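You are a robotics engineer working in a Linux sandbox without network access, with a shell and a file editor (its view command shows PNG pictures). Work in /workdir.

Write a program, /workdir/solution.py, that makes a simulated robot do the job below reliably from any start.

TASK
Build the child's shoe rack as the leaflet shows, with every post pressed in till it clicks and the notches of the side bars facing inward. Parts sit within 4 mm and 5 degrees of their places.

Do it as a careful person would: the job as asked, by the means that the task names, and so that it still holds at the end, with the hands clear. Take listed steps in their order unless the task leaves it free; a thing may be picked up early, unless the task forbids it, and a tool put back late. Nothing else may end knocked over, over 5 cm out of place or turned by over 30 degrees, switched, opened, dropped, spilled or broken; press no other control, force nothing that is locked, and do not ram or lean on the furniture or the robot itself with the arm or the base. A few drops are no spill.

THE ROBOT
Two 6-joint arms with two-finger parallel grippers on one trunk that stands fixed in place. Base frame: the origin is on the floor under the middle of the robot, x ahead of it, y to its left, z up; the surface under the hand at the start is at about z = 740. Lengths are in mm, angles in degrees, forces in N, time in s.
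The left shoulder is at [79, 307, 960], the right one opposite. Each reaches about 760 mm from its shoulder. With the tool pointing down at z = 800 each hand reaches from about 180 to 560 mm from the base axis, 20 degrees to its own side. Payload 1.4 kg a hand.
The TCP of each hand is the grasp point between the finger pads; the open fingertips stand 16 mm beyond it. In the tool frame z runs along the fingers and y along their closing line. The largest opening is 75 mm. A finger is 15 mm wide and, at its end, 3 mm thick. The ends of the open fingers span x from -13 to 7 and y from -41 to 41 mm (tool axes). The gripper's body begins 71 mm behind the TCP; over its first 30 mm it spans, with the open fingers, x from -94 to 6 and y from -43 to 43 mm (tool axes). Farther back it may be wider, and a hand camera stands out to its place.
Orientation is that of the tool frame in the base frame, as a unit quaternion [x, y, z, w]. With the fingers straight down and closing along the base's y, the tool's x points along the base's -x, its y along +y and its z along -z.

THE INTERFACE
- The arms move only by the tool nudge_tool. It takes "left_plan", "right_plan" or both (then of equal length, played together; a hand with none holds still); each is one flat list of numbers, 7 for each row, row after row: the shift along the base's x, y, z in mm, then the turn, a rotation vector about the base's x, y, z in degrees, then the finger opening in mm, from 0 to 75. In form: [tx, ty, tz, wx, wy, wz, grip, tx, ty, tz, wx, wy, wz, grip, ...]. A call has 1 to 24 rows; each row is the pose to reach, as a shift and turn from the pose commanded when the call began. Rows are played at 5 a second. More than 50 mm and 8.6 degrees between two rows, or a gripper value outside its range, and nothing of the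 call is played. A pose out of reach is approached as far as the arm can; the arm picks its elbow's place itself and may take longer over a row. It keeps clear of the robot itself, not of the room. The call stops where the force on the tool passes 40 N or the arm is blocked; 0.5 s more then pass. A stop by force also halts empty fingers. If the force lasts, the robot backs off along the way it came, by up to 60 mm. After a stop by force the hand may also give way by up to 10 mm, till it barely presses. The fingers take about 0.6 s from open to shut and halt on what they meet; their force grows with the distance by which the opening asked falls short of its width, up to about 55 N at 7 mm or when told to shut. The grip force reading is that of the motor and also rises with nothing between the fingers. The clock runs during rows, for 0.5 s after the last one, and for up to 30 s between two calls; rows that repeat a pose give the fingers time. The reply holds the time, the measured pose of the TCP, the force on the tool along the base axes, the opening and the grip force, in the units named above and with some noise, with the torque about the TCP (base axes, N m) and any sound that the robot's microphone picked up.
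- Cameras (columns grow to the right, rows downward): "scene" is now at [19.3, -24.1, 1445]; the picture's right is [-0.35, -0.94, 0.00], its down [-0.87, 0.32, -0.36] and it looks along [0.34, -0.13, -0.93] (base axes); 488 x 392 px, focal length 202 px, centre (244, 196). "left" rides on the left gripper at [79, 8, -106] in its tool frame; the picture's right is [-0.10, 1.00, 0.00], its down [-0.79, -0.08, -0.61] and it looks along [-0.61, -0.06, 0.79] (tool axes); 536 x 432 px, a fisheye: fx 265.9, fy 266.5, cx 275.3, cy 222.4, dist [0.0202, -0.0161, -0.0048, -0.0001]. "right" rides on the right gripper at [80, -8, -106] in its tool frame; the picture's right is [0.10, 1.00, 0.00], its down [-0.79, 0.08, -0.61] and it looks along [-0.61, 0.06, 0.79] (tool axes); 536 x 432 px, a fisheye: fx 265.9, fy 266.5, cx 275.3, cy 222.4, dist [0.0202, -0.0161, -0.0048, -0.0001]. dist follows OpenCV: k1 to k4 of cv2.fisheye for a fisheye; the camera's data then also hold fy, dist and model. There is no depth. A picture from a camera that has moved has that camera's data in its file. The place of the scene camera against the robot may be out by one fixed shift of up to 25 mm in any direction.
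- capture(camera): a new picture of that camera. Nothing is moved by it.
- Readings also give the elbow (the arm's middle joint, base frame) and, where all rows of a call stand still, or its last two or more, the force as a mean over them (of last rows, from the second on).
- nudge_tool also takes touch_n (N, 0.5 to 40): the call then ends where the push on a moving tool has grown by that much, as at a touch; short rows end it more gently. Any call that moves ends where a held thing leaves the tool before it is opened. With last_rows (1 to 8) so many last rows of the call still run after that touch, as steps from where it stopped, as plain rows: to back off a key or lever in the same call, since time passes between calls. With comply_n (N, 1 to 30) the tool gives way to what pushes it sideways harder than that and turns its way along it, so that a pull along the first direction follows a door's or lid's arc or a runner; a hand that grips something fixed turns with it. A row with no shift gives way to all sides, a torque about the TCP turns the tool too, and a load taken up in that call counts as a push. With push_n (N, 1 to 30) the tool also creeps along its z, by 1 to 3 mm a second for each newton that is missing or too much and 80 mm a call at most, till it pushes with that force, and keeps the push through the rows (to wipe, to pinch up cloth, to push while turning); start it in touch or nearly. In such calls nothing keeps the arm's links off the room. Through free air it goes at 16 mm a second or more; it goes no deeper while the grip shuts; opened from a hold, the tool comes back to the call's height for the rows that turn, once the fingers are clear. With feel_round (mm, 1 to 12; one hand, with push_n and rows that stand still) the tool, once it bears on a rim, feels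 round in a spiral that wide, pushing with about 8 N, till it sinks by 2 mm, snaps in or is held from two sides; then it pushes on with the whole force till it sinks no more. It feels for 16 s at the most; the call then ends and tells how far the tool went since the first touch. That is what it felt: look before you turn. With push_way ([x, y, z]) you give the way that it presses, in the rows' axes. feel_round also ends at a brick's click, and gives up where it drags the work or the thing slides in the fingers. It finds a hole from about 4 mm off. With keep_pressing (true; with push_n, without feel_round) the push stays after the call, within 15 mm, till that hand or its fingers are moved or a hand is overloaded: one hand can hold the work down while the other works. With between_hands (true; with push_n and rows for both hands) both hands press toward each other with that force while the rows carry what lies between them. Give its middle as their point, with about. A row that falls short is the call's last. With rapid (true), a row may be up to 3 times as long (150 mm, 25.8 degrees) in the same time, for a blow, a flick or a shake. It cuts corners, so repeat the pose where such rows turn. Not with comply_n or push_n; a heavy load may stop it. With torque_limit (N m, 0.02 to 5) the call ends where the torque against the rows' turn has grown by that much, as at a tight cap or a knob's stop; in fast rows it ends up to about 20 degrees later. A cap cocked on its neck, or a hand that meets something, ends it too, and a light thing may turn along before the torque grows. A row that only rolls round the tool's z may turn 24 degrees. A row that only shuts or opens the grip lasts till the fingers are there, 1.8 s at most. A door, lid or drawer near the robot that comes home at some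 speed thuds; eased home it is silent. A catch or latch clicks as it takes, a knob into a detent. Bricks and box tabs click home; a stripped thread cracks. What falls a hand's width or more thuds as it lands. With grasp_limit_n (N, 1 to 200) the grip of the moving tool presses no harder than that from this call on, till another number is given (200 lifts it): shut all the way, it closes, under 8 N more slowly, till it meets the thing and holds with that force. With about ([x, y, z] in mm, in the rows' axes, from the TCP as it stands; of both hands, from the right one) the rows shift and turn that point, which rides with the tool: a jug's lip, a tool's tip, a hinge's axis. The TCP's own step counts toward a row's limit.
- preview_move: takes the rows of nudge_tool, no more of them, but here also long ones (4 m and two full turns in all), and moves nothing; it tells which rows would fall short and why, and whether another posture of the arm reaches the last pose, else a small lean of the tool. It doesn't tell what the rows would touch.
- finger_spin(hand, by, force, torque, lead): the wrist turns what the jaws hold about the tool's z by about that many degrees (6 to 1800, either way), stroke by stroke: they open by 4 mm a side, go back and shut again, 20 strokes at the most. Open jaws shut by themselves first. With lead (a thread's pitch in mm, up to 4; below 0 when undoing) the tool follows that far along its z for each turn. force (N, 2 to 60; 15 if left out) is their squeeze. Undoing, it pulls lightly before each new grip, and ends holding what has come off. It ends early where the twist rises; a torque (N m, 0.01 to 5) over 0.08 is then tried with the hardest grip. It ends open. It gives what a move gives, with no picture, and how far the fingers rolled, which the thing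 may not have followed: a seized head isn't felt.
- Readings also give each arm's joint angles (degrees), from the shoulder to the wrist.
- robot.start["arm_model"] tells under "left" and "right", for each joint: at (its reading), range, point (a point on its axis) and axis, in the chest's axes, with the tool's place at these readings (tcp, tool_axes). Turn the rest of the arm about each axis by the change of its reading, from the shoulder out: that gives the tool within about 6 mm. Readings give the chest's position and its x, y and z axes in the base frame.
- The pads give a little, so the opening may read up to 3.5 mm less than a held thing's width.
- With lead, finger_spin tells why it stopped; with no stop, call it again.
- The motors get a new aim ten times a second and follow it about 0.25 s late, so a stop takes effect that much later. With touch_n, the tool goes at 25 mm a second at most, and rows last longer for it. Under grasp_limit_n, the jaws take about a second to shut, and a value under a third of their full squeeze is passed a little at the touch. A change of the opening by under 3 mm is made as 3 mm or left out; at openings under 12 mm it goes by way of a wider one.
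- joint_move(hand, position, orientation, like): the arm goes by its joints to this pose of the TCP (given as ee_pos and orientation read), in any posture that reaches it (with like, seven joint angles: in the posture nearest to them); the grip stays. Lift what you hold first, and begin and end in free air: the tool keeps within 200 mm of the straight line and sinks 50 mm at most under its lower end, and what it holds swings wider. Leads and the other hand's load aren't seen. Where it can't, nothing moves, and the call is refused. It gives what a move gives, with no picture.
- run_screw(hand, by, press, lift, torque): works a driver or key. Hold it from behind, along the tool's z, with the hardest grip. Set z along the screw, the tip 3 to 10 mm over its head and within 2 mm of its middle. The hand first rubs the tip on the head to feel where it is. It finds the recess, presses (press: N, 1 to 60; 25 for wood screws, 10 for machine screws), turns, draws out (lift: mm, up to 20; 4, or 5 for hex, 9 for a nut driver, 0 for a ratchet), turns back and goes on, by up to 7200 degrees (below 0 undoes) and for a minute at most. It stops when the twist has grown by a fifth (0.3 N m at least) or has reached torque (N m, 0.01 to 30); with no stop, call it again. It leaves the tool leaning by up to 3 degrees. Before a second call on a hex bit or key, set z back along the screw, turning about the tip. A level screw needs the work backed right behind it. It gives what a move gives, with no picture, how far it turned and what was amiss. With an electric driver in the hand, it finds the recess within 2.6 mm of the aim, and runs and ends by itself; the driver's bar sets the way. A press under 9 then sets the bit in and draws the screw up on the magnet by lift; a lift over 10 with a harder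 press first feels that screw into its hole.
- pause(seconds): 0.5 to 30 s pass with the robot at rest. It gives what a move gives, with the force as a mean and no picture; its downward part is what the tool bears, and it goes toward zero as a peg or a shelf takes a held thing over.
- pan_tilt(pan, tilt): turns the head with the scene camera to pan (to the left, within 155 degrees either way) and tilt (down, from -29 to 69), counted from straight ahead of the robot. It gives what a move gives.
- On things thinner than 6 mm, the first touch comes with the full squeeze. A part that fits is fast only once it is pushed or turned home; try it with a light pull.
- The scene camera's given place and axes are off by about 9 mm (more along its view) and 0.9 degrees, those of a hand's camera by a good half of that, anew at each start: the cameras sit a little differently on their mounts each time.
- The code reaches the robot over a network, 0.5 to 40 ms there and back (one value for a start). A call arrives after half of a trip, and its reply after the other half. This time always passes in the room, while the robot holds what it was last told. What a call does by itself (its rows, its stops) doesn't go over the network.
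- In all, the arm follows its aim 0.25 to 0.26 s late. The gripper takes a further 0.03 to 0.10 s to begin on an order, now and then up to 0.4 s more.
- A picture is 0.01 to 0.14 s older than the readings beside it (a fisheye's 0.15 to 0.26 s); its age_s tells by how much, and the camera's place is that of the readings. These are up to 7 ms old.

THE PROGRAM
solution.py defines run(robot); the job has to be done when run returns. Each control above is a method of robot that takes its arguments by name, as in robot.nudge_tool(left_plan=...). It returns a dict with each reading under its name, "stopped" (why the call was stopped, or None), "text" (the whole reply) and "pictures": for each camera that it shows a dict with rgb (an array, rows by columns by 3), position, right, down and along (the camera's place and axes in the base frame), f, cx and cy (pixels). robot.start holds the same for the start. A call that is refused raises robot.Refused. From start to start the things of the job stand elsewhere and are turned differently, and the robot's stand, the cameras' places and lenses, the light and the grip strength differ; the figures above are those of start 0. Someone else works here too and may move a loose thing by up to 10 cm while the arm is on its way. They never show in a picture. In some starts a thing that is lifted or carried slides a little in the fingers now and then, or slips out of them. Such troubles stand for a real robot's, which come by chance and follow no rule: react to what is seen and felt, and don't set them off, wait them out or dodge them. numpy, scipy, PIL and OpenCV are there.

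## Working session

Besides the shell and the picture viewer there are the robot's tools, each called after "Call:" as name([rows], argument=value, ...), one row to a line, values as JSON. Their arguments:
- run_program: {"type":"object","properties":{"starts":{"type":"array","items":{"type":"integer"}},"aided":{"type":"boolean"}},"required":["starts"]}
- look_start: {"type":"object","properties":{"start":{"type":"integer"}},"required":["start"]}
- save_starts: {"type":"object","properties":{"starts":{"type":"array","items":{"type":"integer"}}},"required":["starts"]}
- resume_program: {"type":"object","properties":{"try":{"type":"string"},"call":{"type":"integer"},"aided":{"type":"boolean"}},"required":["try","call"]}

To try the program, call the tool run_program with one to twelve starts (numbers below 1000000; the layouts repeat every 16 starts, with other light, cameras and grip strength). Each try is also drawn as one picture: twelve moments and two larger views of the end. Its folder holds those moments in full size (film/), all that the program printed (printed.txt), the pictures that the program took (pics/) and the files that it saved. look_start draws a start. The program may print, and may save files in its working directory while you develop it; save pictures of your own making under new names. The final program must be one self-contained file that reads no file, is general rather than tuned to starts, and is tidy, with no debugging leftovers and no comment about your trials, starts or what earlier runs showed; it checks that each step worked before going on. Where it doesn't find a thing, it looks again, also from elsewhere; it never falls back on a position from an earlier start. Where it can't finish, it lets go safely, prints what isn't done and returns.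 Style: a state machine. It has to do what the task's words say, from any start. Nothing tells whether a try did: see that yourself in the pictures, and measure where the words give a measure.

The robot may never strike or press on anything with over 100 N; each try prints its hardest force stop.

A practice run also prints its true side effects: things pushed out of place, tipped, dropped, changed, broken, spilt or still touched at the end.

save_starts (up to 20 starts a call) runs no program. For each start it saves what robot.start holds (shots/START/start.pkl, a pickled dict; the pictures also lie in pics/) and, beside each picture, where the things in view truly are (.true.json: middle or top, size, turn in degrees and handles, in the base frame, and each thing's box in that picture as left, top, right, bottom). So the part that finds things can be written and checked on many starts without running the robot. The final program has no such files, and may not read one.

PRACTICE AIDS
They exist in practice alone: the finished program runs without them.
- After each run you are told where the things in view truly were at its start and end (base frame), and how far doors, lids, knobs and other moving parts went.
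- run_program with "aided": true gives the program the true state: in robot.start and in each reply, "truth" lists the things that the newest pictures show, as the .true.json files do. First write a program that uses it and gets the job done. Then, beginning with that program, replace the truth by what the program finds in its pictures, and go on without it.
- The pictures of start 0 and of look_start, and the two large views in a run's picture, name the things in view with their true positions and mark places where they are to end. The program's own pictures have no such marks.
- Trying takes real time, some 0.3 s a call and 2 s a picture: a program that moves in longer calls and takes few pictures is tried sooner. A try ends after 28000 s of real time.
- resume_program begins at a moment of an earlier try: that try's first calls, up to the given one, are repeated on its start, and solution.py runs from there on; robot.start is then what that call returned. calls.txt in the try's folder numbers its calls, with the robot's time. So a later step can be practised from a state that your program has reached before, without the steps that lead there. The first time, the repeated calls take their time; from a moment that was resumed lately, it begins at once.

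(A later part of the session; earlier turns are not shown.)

View /workdir/v/a.png

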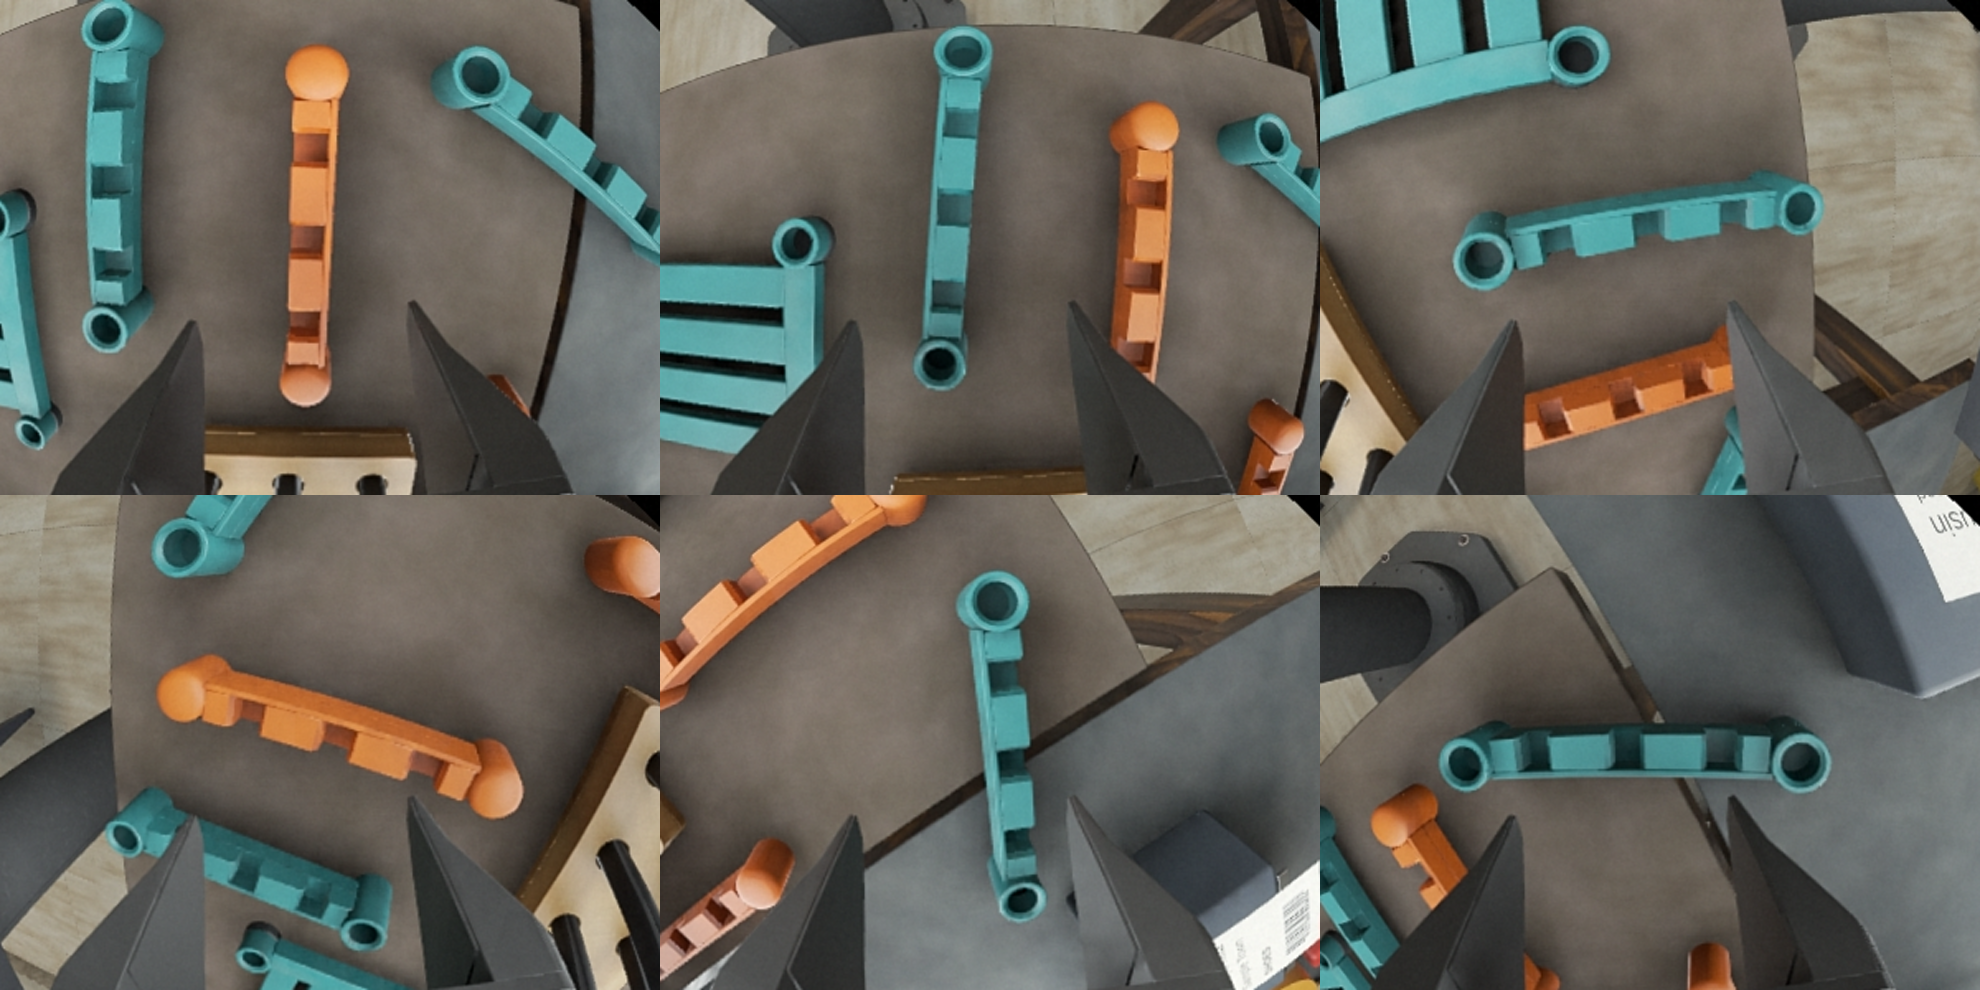

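View /workdir/v/b.png

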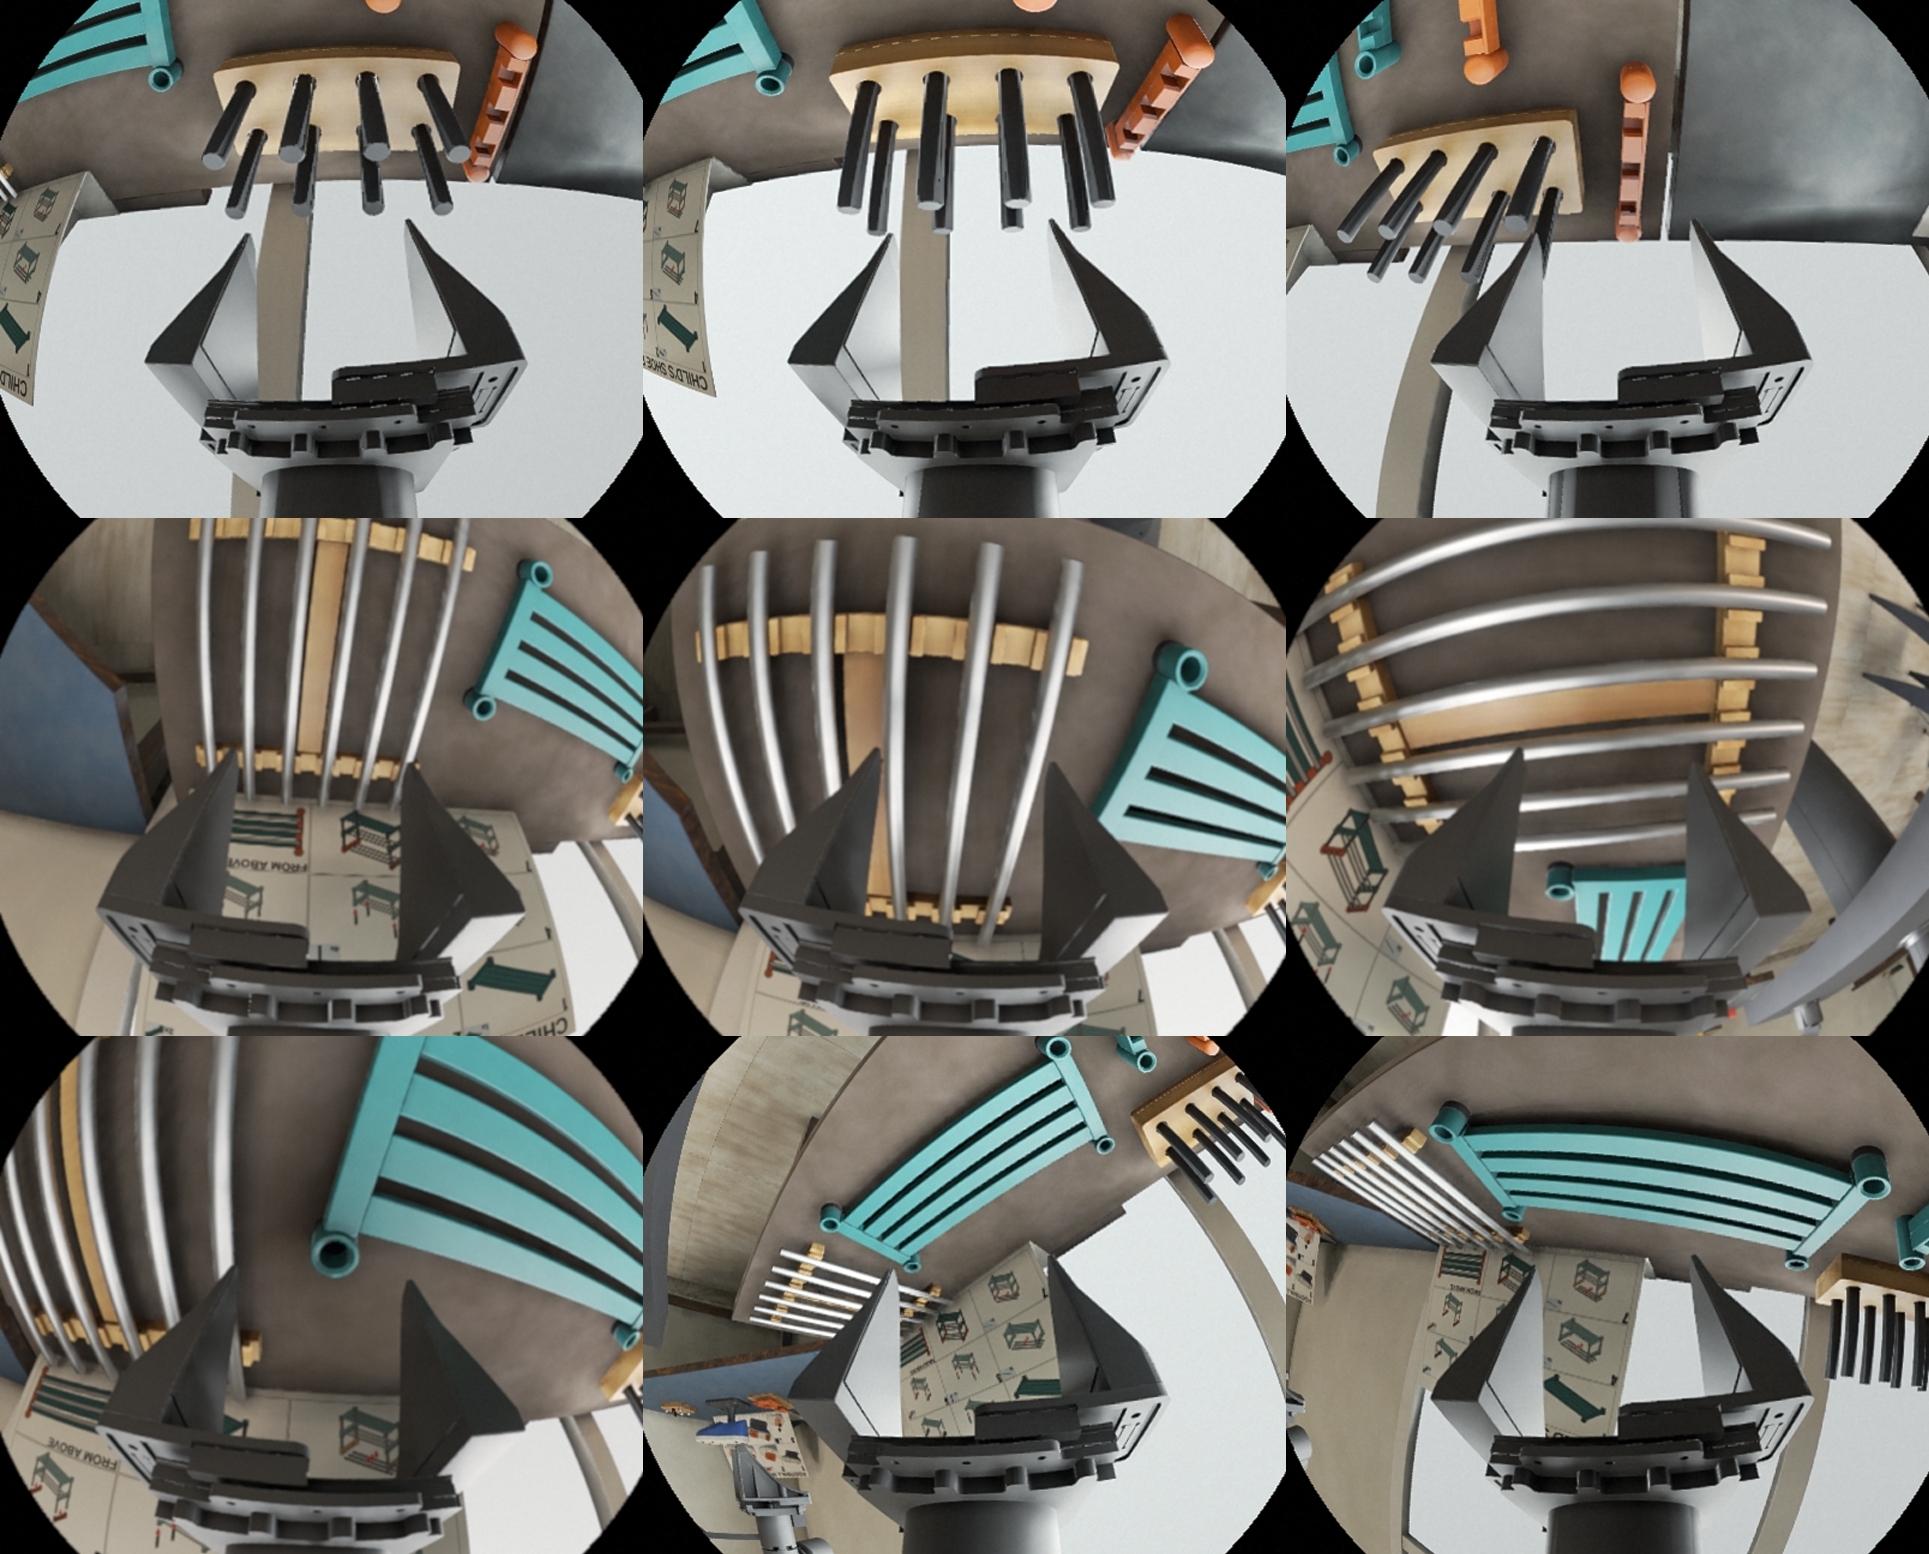

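```bash
cd /workdir/dev; cat > vis0.py <<'E'
import numpy as np, cv2
from kin import *
class View:
    def __init__(s,pic):
        s.rgb=pic['rgb'].astype(np.float32); s.h,s.w=s.rgb.shape[:2]
        s.f=np.array([pic['f'],pic.get('fy',pic['f'])]); s.c=np.array([pic['cx'],pic['cy']])
        s.k=np.array(pic['dist']) if pic.get('model')=='fisheye' else None
        R=Ro.from_matrix(np.array([pic['right'],pic['down'],pic['along']]).T).as_matrix()
        s.given=pose(R,pic['position']); s.T=s.given.copy()
    def pix(s,P):
        if s.k is None: return P[...,:2]/np.maximum(P[...,2:],1e-6)*s.f+s.c-0.5
        r=np.hypot(P[...,0],P[...,1])+1e-9; t=np.arctan2(r,P[...,2]); t2=np.minimum(t*t,1.6)
        d=t*(1+t2*(s.k[0]+t2*(s.k[1]+t2*(s.k[2]+t2*s.k[3]))))
        return P[...,:2]*(d/r)[...,None]*s.f+s.c-0.5
    def ray(s,uv):
        m=(np.asarray(uv,float)+0.5-s.c)/s.f
        if s.k is None:
            v=np.concatenate([m,np.ones(m.shape[:-1]+(1,))],-1); return v/np.linalg.norm(v,axis=-1,keepdims=True)
        d=np.hypot(m[...,0],m[...,1])+1e-9; t=d.copy()
        for _ in range(5):
            t2=np.minimum(t*t,1.6); t=d/(1+t2*(s.k[0]+t2*(s.k[1]+t2*(s.k[2]+t2*s.k[3]))))
        return np.concatenate([m*(np.sin(t)/d)[...,None],np.cos(t)[...,None]],-1)
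    def project(s,P): return s.pix((np.asarray(P,float)-s.T[:3,3])@s.T[:3,:3])
    def on_plane(s,uv,z):
        d=s.ray(uv)@s.T[:3,:3].T; return s.T[:3,3]+d*((z-s.T[2,3])/d[...,2])[...,None]
    def ortho(s,T,xs,ys):
        X,Y=np.meshgrid(xs,ys); P=np.stack([X,Y,0*X],-1)@T[:3,:3].T+T[:3,3]
        uv=s.project(P).astype(np.float32); return cv2.remap(s.rgb,uv[...,0],uv[...,1],cv2.INTER_CUBIC)
E
python3 - <<'E'
import pickle,cv2,sys
sys.path.insert(0,'..')
from mont import mont
from vis0 import *
L=[e for e in pickle.load(open('../runs/005_start4/log.pkl','rb')) if e['kind']=='pic']
S=pose(rot('z',-98),[447,-34,766])
out=[]
for i in [0,1,2,3,21,22,23,24]:
    v=View(L[i]['pic']); o=v.ortho(S,np.arange(-200,200,.5),np.arange(-110,110,.5)).clip(0,255).astype(np.uint8)[:,:,::-1].copy()
    for a in(-1,1):
        for b in (-1,1): cv2.circle(o,(400+312*a,220+146*b),25,(0,0,255),1)
    out.append(o)
mont(out,'../v/a.png',2,1)
E
```

```text
(no output)
```

View /workdir/v/a.png

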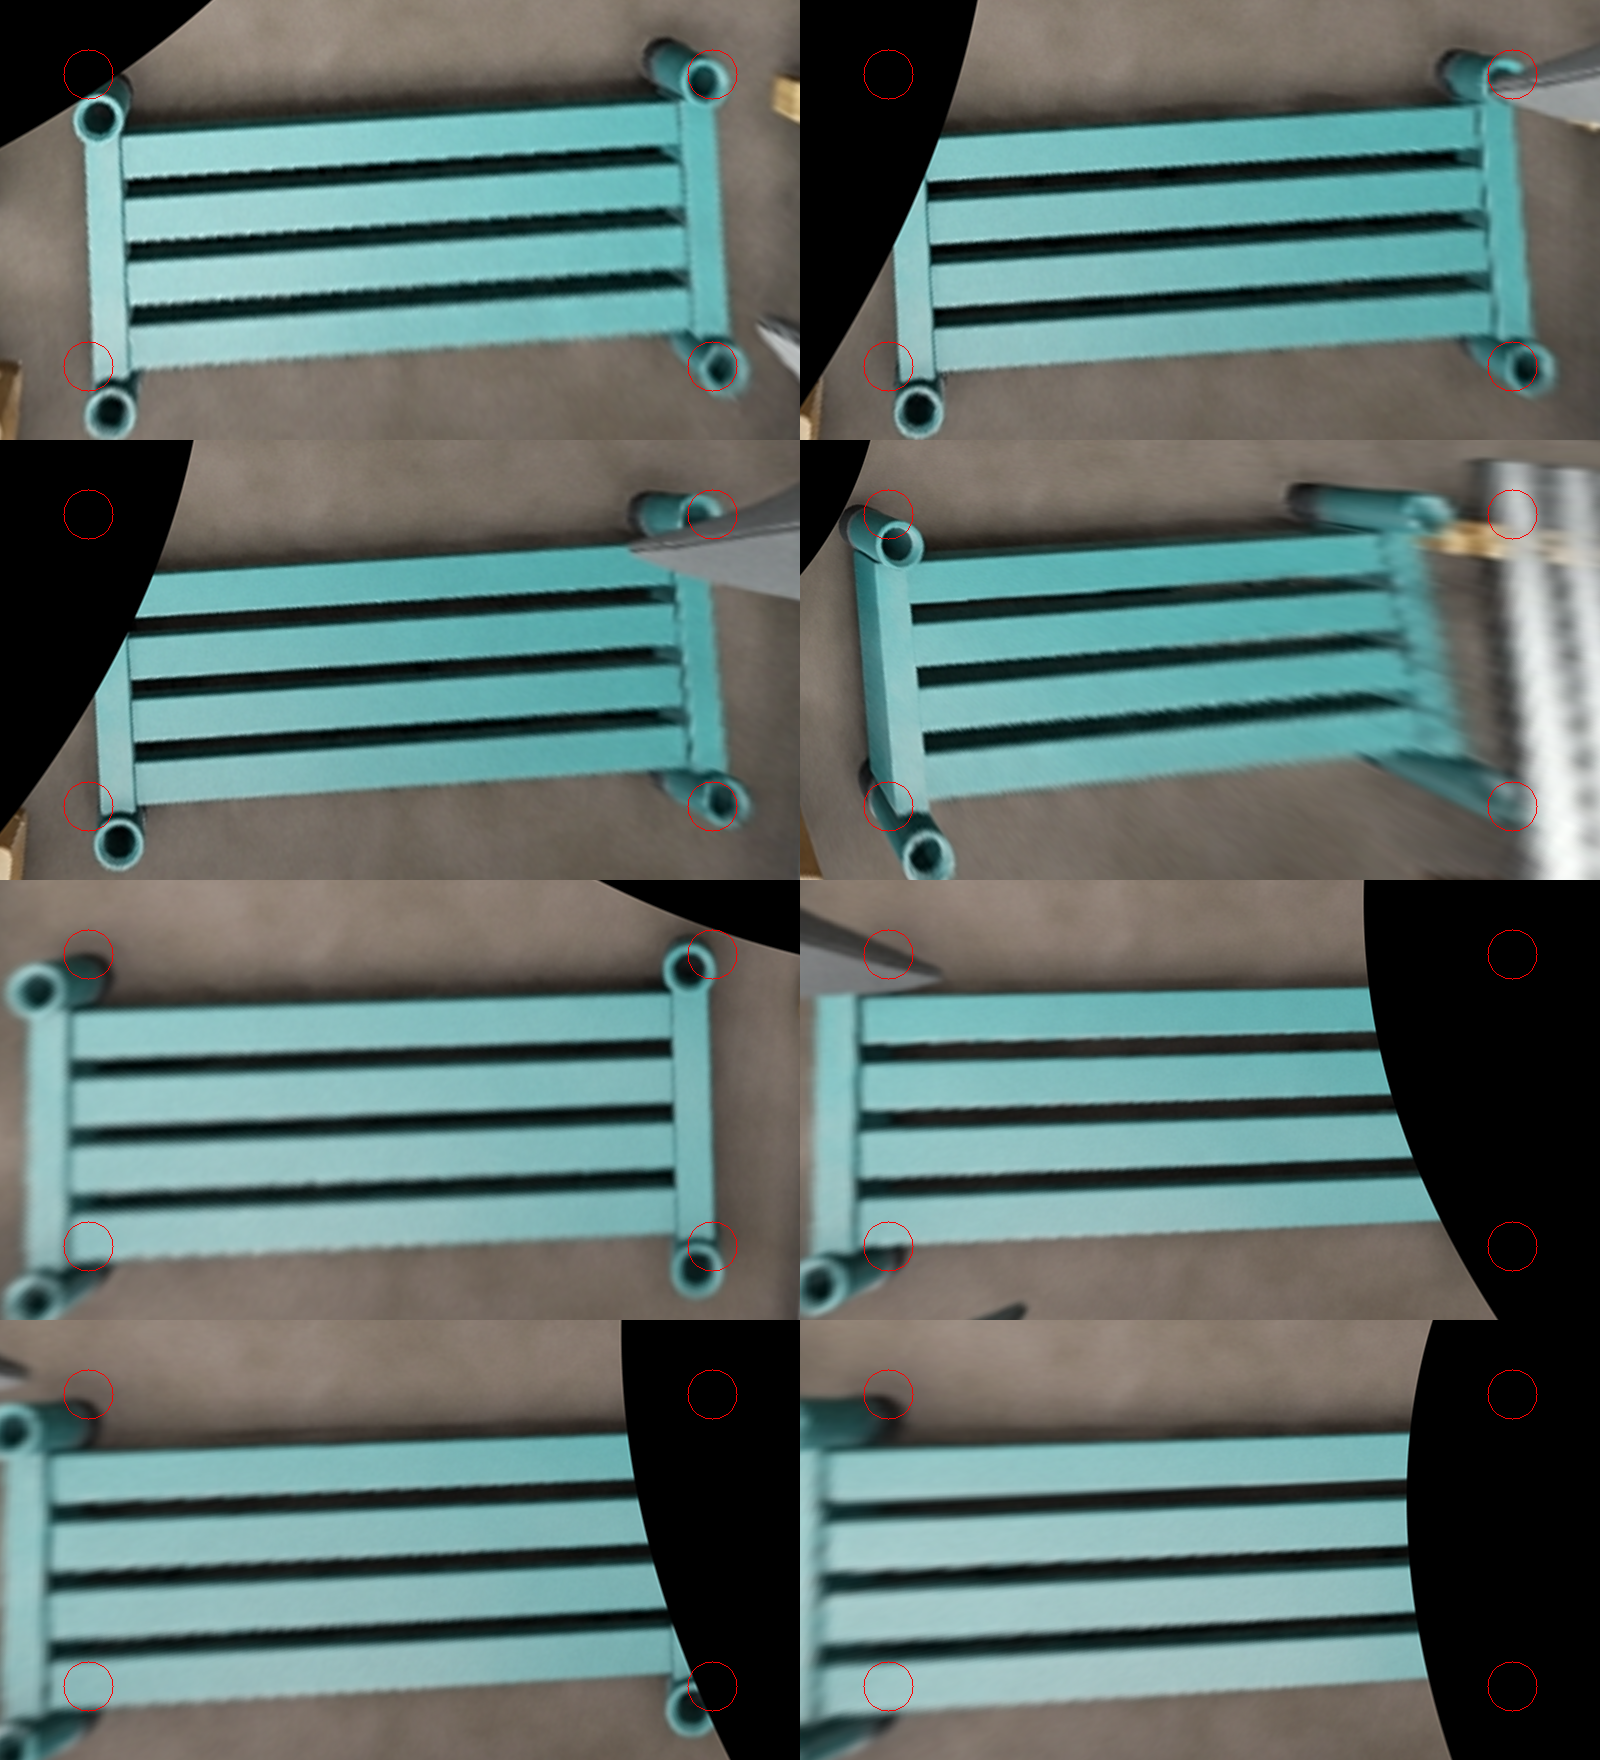

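```bash
cd /workdir/dev; cat > trk0.py <<'E'
import numpy as np, cv2
from scipy.ndimage import gaussian_filter1d
from vis0 import *
def unit(v): return v/(np.linalg.norm(v,axis=-1,keepdims=True)+1e-12)
def apply(T,P): return P@T[:3,:3].T+T[:3,3]
class Shape:
    def __init__(s,colour,boxes=(),cyls=(),balls=(),step=5.):
        s.colour=colour; s.boxes=np.array(boxes,float).reshape(-1,6); s.cyls=np.array(cyls,float).reshape(-1,5); s.balls=np.array(balls,float).reshape(-1,5); s.step=step
    def edges(s,eye):
        P=[];D=[]
        for b in s.boxes:
            b=b.reshape(3,2)
            for a in range(3):
                n=max(1,int((b[a,1]-b[a,0])/s.step)); t=b[a,0]+(np.arange(n)+.5)/n*(b[a,1]-b[a,0]); i,j=(a+1)%3,(a+2)%3
                for u in range(2):
                    for v in range(2):
                        p=np.zeros((n,3)); p[:,a]=t; p[:,i]=b[i,u]; p[:,j]=b[j,v]; P.append(p); D.append(np.tile(np.eye(3)[a],(n,1)))
        an=np.arange(24)*np.pi/12; ring=np.c_[np.cos(an),np.sin(an),0*an]; tan=np.c_[-np.sin(an),np.cos(an),0*an]
        for x,y,z0,z1,r in s.cyls:
            for z in(z0,z1): P.append(ring*r+[x,y,z]); D.append(tan)
            e=eye[:2]-[x,y]; d=np.linalg.norm(e)
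            if d>r*1.01:
                n=max(1,int((z1-z0)/s.step*1.5)); z=z0+(np.arange(n)+.5)/n*(z1-z0)
                for sg in(-1,1):
                    a=np.arctan2(e[1],e[0])+sg*np.arccos(r/d)
                    P.append(np.c_[0*z+x+r*np.cos(a),0*z+y+r*np.sin(a),z]); D.append(np.tile([0,0,1.],(n,1)))
        for x,y,z,r,rz in s.balls:
            sc=np.array([r,r,rz]); e=(eye-[x,y,z])/sc; d=np.linalg.norm(e); e/=d
            a=unit(np.cross(e,[.3,.5,.1])); B=np.array([a,np.cross(e,a),e])
            P.append((e/d+np.sqrt(1-1/d**2)*ring@B)*sc+[x,y,z]); D.append(unit(tan@B*sc))
        return np.vstack(P),np.vstack(D)
    def cast(s,o,d):
        best=np.full(len(d),np.inf); d=np.where(np.abs(d)<1e-9,1e-9,d)
        if len(s.boxes):
            lo=(s.boxes[:,0::2]-o)[None]/d[:,None]; hi=(s.boxes[:,1::2]-o)[None]/d[:,None]
            a=np.minimum(lo,hi).max(2); b=np.maximum(lo,hi).min(2)
            best=np.where((a<b)&(a>0),a,np.inf).min(1)
        if len(s.cyls):
            e=o[:2]-s.cyls[:,:2]; A=(d[:,:2]**2).sum(1)[:,None]; B=d[:,:2]@e.T; C=(e**2).sum(1)-s.cyls[:,4]**2
            q=B*B-A*C; sq=np.sqrt(np.maximum(q,0)); lo=(s.cyls[:,2]-o[2])/d[:,2:]; hi=(s.cyls[:,3]-o[2])/d[:,2:]
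            a=np.maximum((-B-sq)/A,np.minimum(lo,hi)); b=np.minimum((-B+sq)/A,np.maximum(lo,hi))
            best=np.minimum(best,np.where((q>0)&(a<b)&(a>0),a,np.inf).min(1))
        for x,y,z,r,rz in s.balls:
            sc=np.array([r,r,rz]); e=(o-[x,y,z])/sc; v=d/sc; A=(v*v).sum(1); B=v@e; q=B*B-A*(e@e-1)
            a=(-B-np.sqrt(np.maximum(q,0)))/A; best=np.minimum(best,np.where((q>0)&(a>0),a,np.inf))
        return best
def signal(rgb,colour):
    R,G,B=rgb[...,0],rgb[...,1],rgb[...,2]
    if colour=='teal': return (G-R)/(G+R+30)*4
    if colour=='orange': return (R-G)/(G+R+30)*4
    if colour=='wood': return (R-B)/(B+R+60)*4
    L=np.log((R+G+B)/3+20)
    return -L if colour=='black' else L
def sample(img,uv):
    uv=uv.astype(np.float32); sh=uv.shape[:-1]; uv=uv.reshape(sh[0],-1,2)
    return cv2.remap(img,uv[...,0],uv[...,1],cv2.INTER_LINEAR,borderMode=cv2.BORDER_REPLICATE).reshape(sh+img.shape[2:])
def outline(v,shape,T,others=()):
    C=inv(T)@v.T; eye=C[:3,3]; P,D=shape.edges(eye)
    Pc=(P-eye)@C[:3,:3]; uv=v.pix(Pc); t=v.pix(Pc+0.3*D@C[:3,:3])-uv
    ok=(np.linalg.norm(t,axis=1)>0.03)&(uv[:,0]>4)&(uv[:,0]<v.w-5)&(uv[:,1]>4)&(uv[:,1]<v.h-5)
    if v.k is not None: ok&=np.linalg.norm(uv-v.c,axis=1)<262
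    P,uv,t,dist=P[ok],uv[ok],unit(t[ok]),np.linalg.norm(Pc[ok],axis=1); n=np.c_[t[:,1],-t[:,0]]
    hit=lambda o,idx=slice(None): shape.cast(eye,v.ray(uv[idx]+o*n[idx])@C[:3,:3].T)
    a,b=hit(-0.1),hit(0.1)
    ok=(np.isinf(a)^np.isinf(b))&(np.abs(np.minimum(a,b)-dist)<5)
    n=np.where(np.isinf(a)[:,None],-n,n); P,uv,n,dist=P[ok],uv[ok],n[ok],dist[ok]
    ok=np.isinf(hit(2.5))&np.isfinite(hit(-2.))
    return P[ok],uv[ok],n[ok]
def measure(v,uv,n,colour,reach,least=0.1):
    o=np.arange(-reach-3,reach+3.01,.5); t=np.c_[-n[:,1],n[:,0]]
    prof=sum(sample(v.rgb,uv[:,None]+o[None,:,None]*n[:,None]+k*t[:,None]) for k in(-1,0,1))/3
    g=-gaussian_filter1d(signal(prof,colour),1.6,axis=1,order=1)*2
    peak=np.zeros(g.shape,bool); peak[:,1:-1]=(g[:,1:-1]>g[:,2:])&(g[:,1:-1]>=g[:,:-2]); peak&=np.abs(o)<=reach
    sc=np.where(peak,np.minimum(g,3*least)*np.exp(-.5*(o/reach)**2)+.2*g,0); i=np.clip(sc.argmax(1),1,len(o)-2); r=np.arange(len(i))
    a,b,c=g[r,i-1],g[r,i],g[r,i+1]; off=o[i]+.25*(a-c)/np.minimum(a-2*b+c,-1e-6)
    ok=peak[r,i]&(b>least); off=np.where(ok,off,0)
    o2=np.arange(-2,2.01,.5)
    for _ in range(1):
        pr=sum(sample(v.rgb,uv[:,None]+(off[:,None]+o2)[...,None]*n[:,None]+k*t[:,None]) for k in(-1,0,1))/3
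        d=pr[:,0]-pr[:,-1]; al=((pr-pr[:,-1:])*d[:,None]).sum(2)/((d*d).sum(1)[:,None]+1e-3)
        off=off+np.clip((np.clip(al,-.2,1.2).sum(1)-.5)*.5-2,-.8,.8)
    return uv+off[:,None]*n,ok
def twist(d): return pose(expm(d[3:]),d[:3])
def coarse(v,shape,T,span=50):
    P,uv,n=outline(v,shape,T); S=cv2.GaussianBlur(np.clip(signal(v.rgb,shape.colour),0,.6),(0,0),2)
    best=(-9,None)
    for rz in np.radians(np.arange(-6,7,2)):
        g=np.radians(np.arange(-8,8.1,.7)); Pc=apply(inv(v.T)@T,P)
        for rx in g:
            Rs=np.array([expm([rx,ry,rz]) for ry in g]); U=v.pix(np.einsum('nj,kji->kni',Pc,Rs))
            sc=(sample(S,U-3*n)-sample(S,U+3*n)).mean(1); k=sc.argmax()
            if sc[k]>best[0]: best=(sc[k],Rs[k])
    v.T=v.T@pose(best[1],[0,0,0]); return best[0]
def fit_cam(v,shape,T,reaches=(8,5,3,2,2)):
    for reach in reaches:
        P,uv,n=outline(v,shape,T); m,ok=measure(v,uv,n,shape.colour,reach); P,n,m=apply(T,P[ok]),n[ok],m[ok]
        for it in range(4):
            f=lambda d:((v.pix(apply(inv(v.T@twist(d)),P))-m)*n).sum(1)
            r=f(np.zeros(6)); eps=np.array([.01]*3+[1e-4]*3); Jm=np.array([(f(np.eye(6)[i]*eps[i])-r)/eps[i] for i in range(6)]).T
            w=1/(1+(r/(reach*.25))**2); H=Jm.T@(Jm*w[:,None])
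            d=-np.linalg.solve(H+np.diag([.01]*3+[100]*3),Jm.T@(w*r)); v.T=v.T@twist(d)
    return r,ok.mean(),H,(P,m,n)
def draw(v,shape,T,img=None,s=2):
    if img is None: img=cv2.resize(v.rgb[:,:,::-1].astype(np.uint8),None,fx=s,fy=s,interpolation=cv2.INTER_CUBIC)
    P,uv,n=outline(v,shape,T)
    for u in (uv+.5)*s-.5: cv2.circle(img,tuple(np.round(u*16).astype(int)),16,(0,0,255),-1,cv2.LINE_AA,4)
    return img
def shelf(a=156,b=73,r=12.4,z0=5,ew=9,ez0=8,ez1=24,sw=12,sp=32,sz0=14,sz1=22):
    return Shape('teal',[[x-ew,x+ew,-b+10,b-10,ez0,ez1] for x in(-a,a)]+[[-a,a,y*sp-sw,y*sp+sw,sz0,sz1] for y in(-1.5,-.5,.5,1.5)],[[x,y,z0,26,r] for x in(-a,a) for y in(-b,b)])
E
cat > t1.py <<'E'
import pickle,cv2,sys,time
sys.path.insert(0,'..')
from mont import mont
from trk0 import *
np.set_printoptions(precision=1,suppress=True,linewidth=180)
L=[e for e in pickle.load(open('../runs/005_start4/log.pkl','rb')) if e['kind']=='pic' and e['tag']=='cal']
S=pose(rot('z',-98),[447,-34,740]); sh=shelf(); out=[];Ts=[]
for e in L:
    v=View(e['pic']); t=time.time(); sc=coarse(v,sh,S); r,fr,H,_=fit_cam(v,sh,S)
    print(e['h'],'%.2f %.2f %.2f n%d'%(sc,fr,np.median(abs(r)),len(r)),v.T[:3,3]-v.given[:3,3],np.degrees(logm(v.T[:3,:3]@v.given[:3,:3].T)),np.degrees(logm(v.given[:3,:3].T@v.T[:3,:3])),'%.1f'%(time.time()-t))
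    out.append(draw(v,sh,S)[:560]); Ts.append(v.T)
pickle.dump(Ts,open('Ts.pkl','wb'))
mont([out[i] for i in (0,3,5,12)],'../v/a.png',2,0.9)
E
python3 t1.py
```

```text
left 0.30 0.99 0.17 n244 [-23.9  10.9  -0.8] [-1.9 -0.8  2.3] [-1.3  2.1 -1.9] 0.2
left 0.19 0.96 0.38 n364 [-22.3   5.4  10.6] [-0.3  0.4  3.5] [ 0.8  2.4 -2.4] 0.2
left 0.20 0.94 0.46 n498 [-7.3 -1.  22.4] [1.3 3.3 3.9] [ 2.7  0.9 -4.4] 0.3
left 0.26 0.87 0.24 n219 [-21.3  13.9   3.2] [-1.6  1.7  2.6] [-0.9  2.4 -2.3] 0.2
left 0.17 0.93 0.65 n359 [-15.9   9.5   9. ] [-1.3  1.1  2.7] [-0.5  1.9 -2.5] 0.2
left 0.27 0.85 0.14 n216 [-10.6   6.    8.3] [-1.3  2.   2.1] [ 1.1  2.  -2.2] 0.2
left 0.30 0.68 0.37 n171 [-24.  -21.1 -14.5] [-0.2 -3.9  5.2] [-5.3  3.8 -0.5] 0.2
left 0.28 0.95 0.29 n201 [-13.4  12.7  -2.3] [-2.7  0.1  1.1] [-1.3  0.9 -2.5] 0.2
left 0.29 0.83 0.10 n211 [-10.1   3.6   7.8] [-1.3  1.7  2. ] [ 0.9  2.2 -1.7] 0.2
left 0.26 0.60 0.16 n139 [-17.  -11.5  -4.2] [-1.7  0.3  2.3] [-1.6  1.8 -1.5] 0.2
left 0.29 0.97 0.51 n459 [ 5.8  5.3 19.6] [1.1 5.  4. ] [ 1.5 -0.6 -6.2] 0.2
left 0.20 0.97 0.67 n467 [-20.9   1.    9.1] [-0.9 -0.5  3.2] [-1.   2.3 -2.3] 0.2
right 0.23 0.82 0.26 n377 [-3.3  1.   1.9] [-2.2  1.2  1.1] [ 2.  -0.2 -1.9] 0.2
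right 0.35 0.90 0.29 n416 [ 8.  -0.7  1.8] [-2.8  3.3  1.2] [3.6 2.6 0.7] 0.2
right 0.26 0.87 0.29 n439 [ 2.5 -5.2 -0.7] [-2.   2.3  1.7] [2.3 2.7 0.1] 0.2
right 0.25 0.88 0.28 n363 [-4.2 -8.5 -4.2] [-2.6  0.6  1.5] [ 2.1  2.1 -0.8] 0.2
right 0.37 0.83 0.20 n217 [ 3.1 -2.2  1.5] [-2.8  2.1  1.3] [ 3.2  0.1 -1.9] 0.2
right 0.26 0.64 0.17 n115 [ 5.4 -7.7 -0.4] [-3.2  1.9  1.2] [ 3.2  2.2 -0.5] 0.1
right 0.42 0.93 0.34 n429 [ 2.6 -2.5  1.7] [-2.7  1.9  1.3] [2.6 2.4 0.4] 0.2
right 0.24 0.88 0.28 n276 [ -6.1  -8.6 -10.2] [-2.4  0.   1.7] [ 0.4  0.5 -2.9] 0.2
right 0.36 0.96 0.25 n515 [15.2 -3.2  3.8] [-1.7  5.1  1.5] [ 5.5  1.2 -0.1] 0.3
right 0.24 0.78 0.28 n299 [ 0.2 -4.   3.1] [-3.1  1.9  1.1] [ 3.4  1.6 -0.2] 0.2
right 0.24 0.86 0.43 n390 [-1.2  0.2  0.2] [-2.5  1.4  1.6] [ 2.1 -0.  -2.5] 0.2
right 0.34 0.91 0.33 n493 [ 3.5 -5.1 -2.9] [-1.4  2.8  1.7] [1.6 2.8 1.3] 0.3
```

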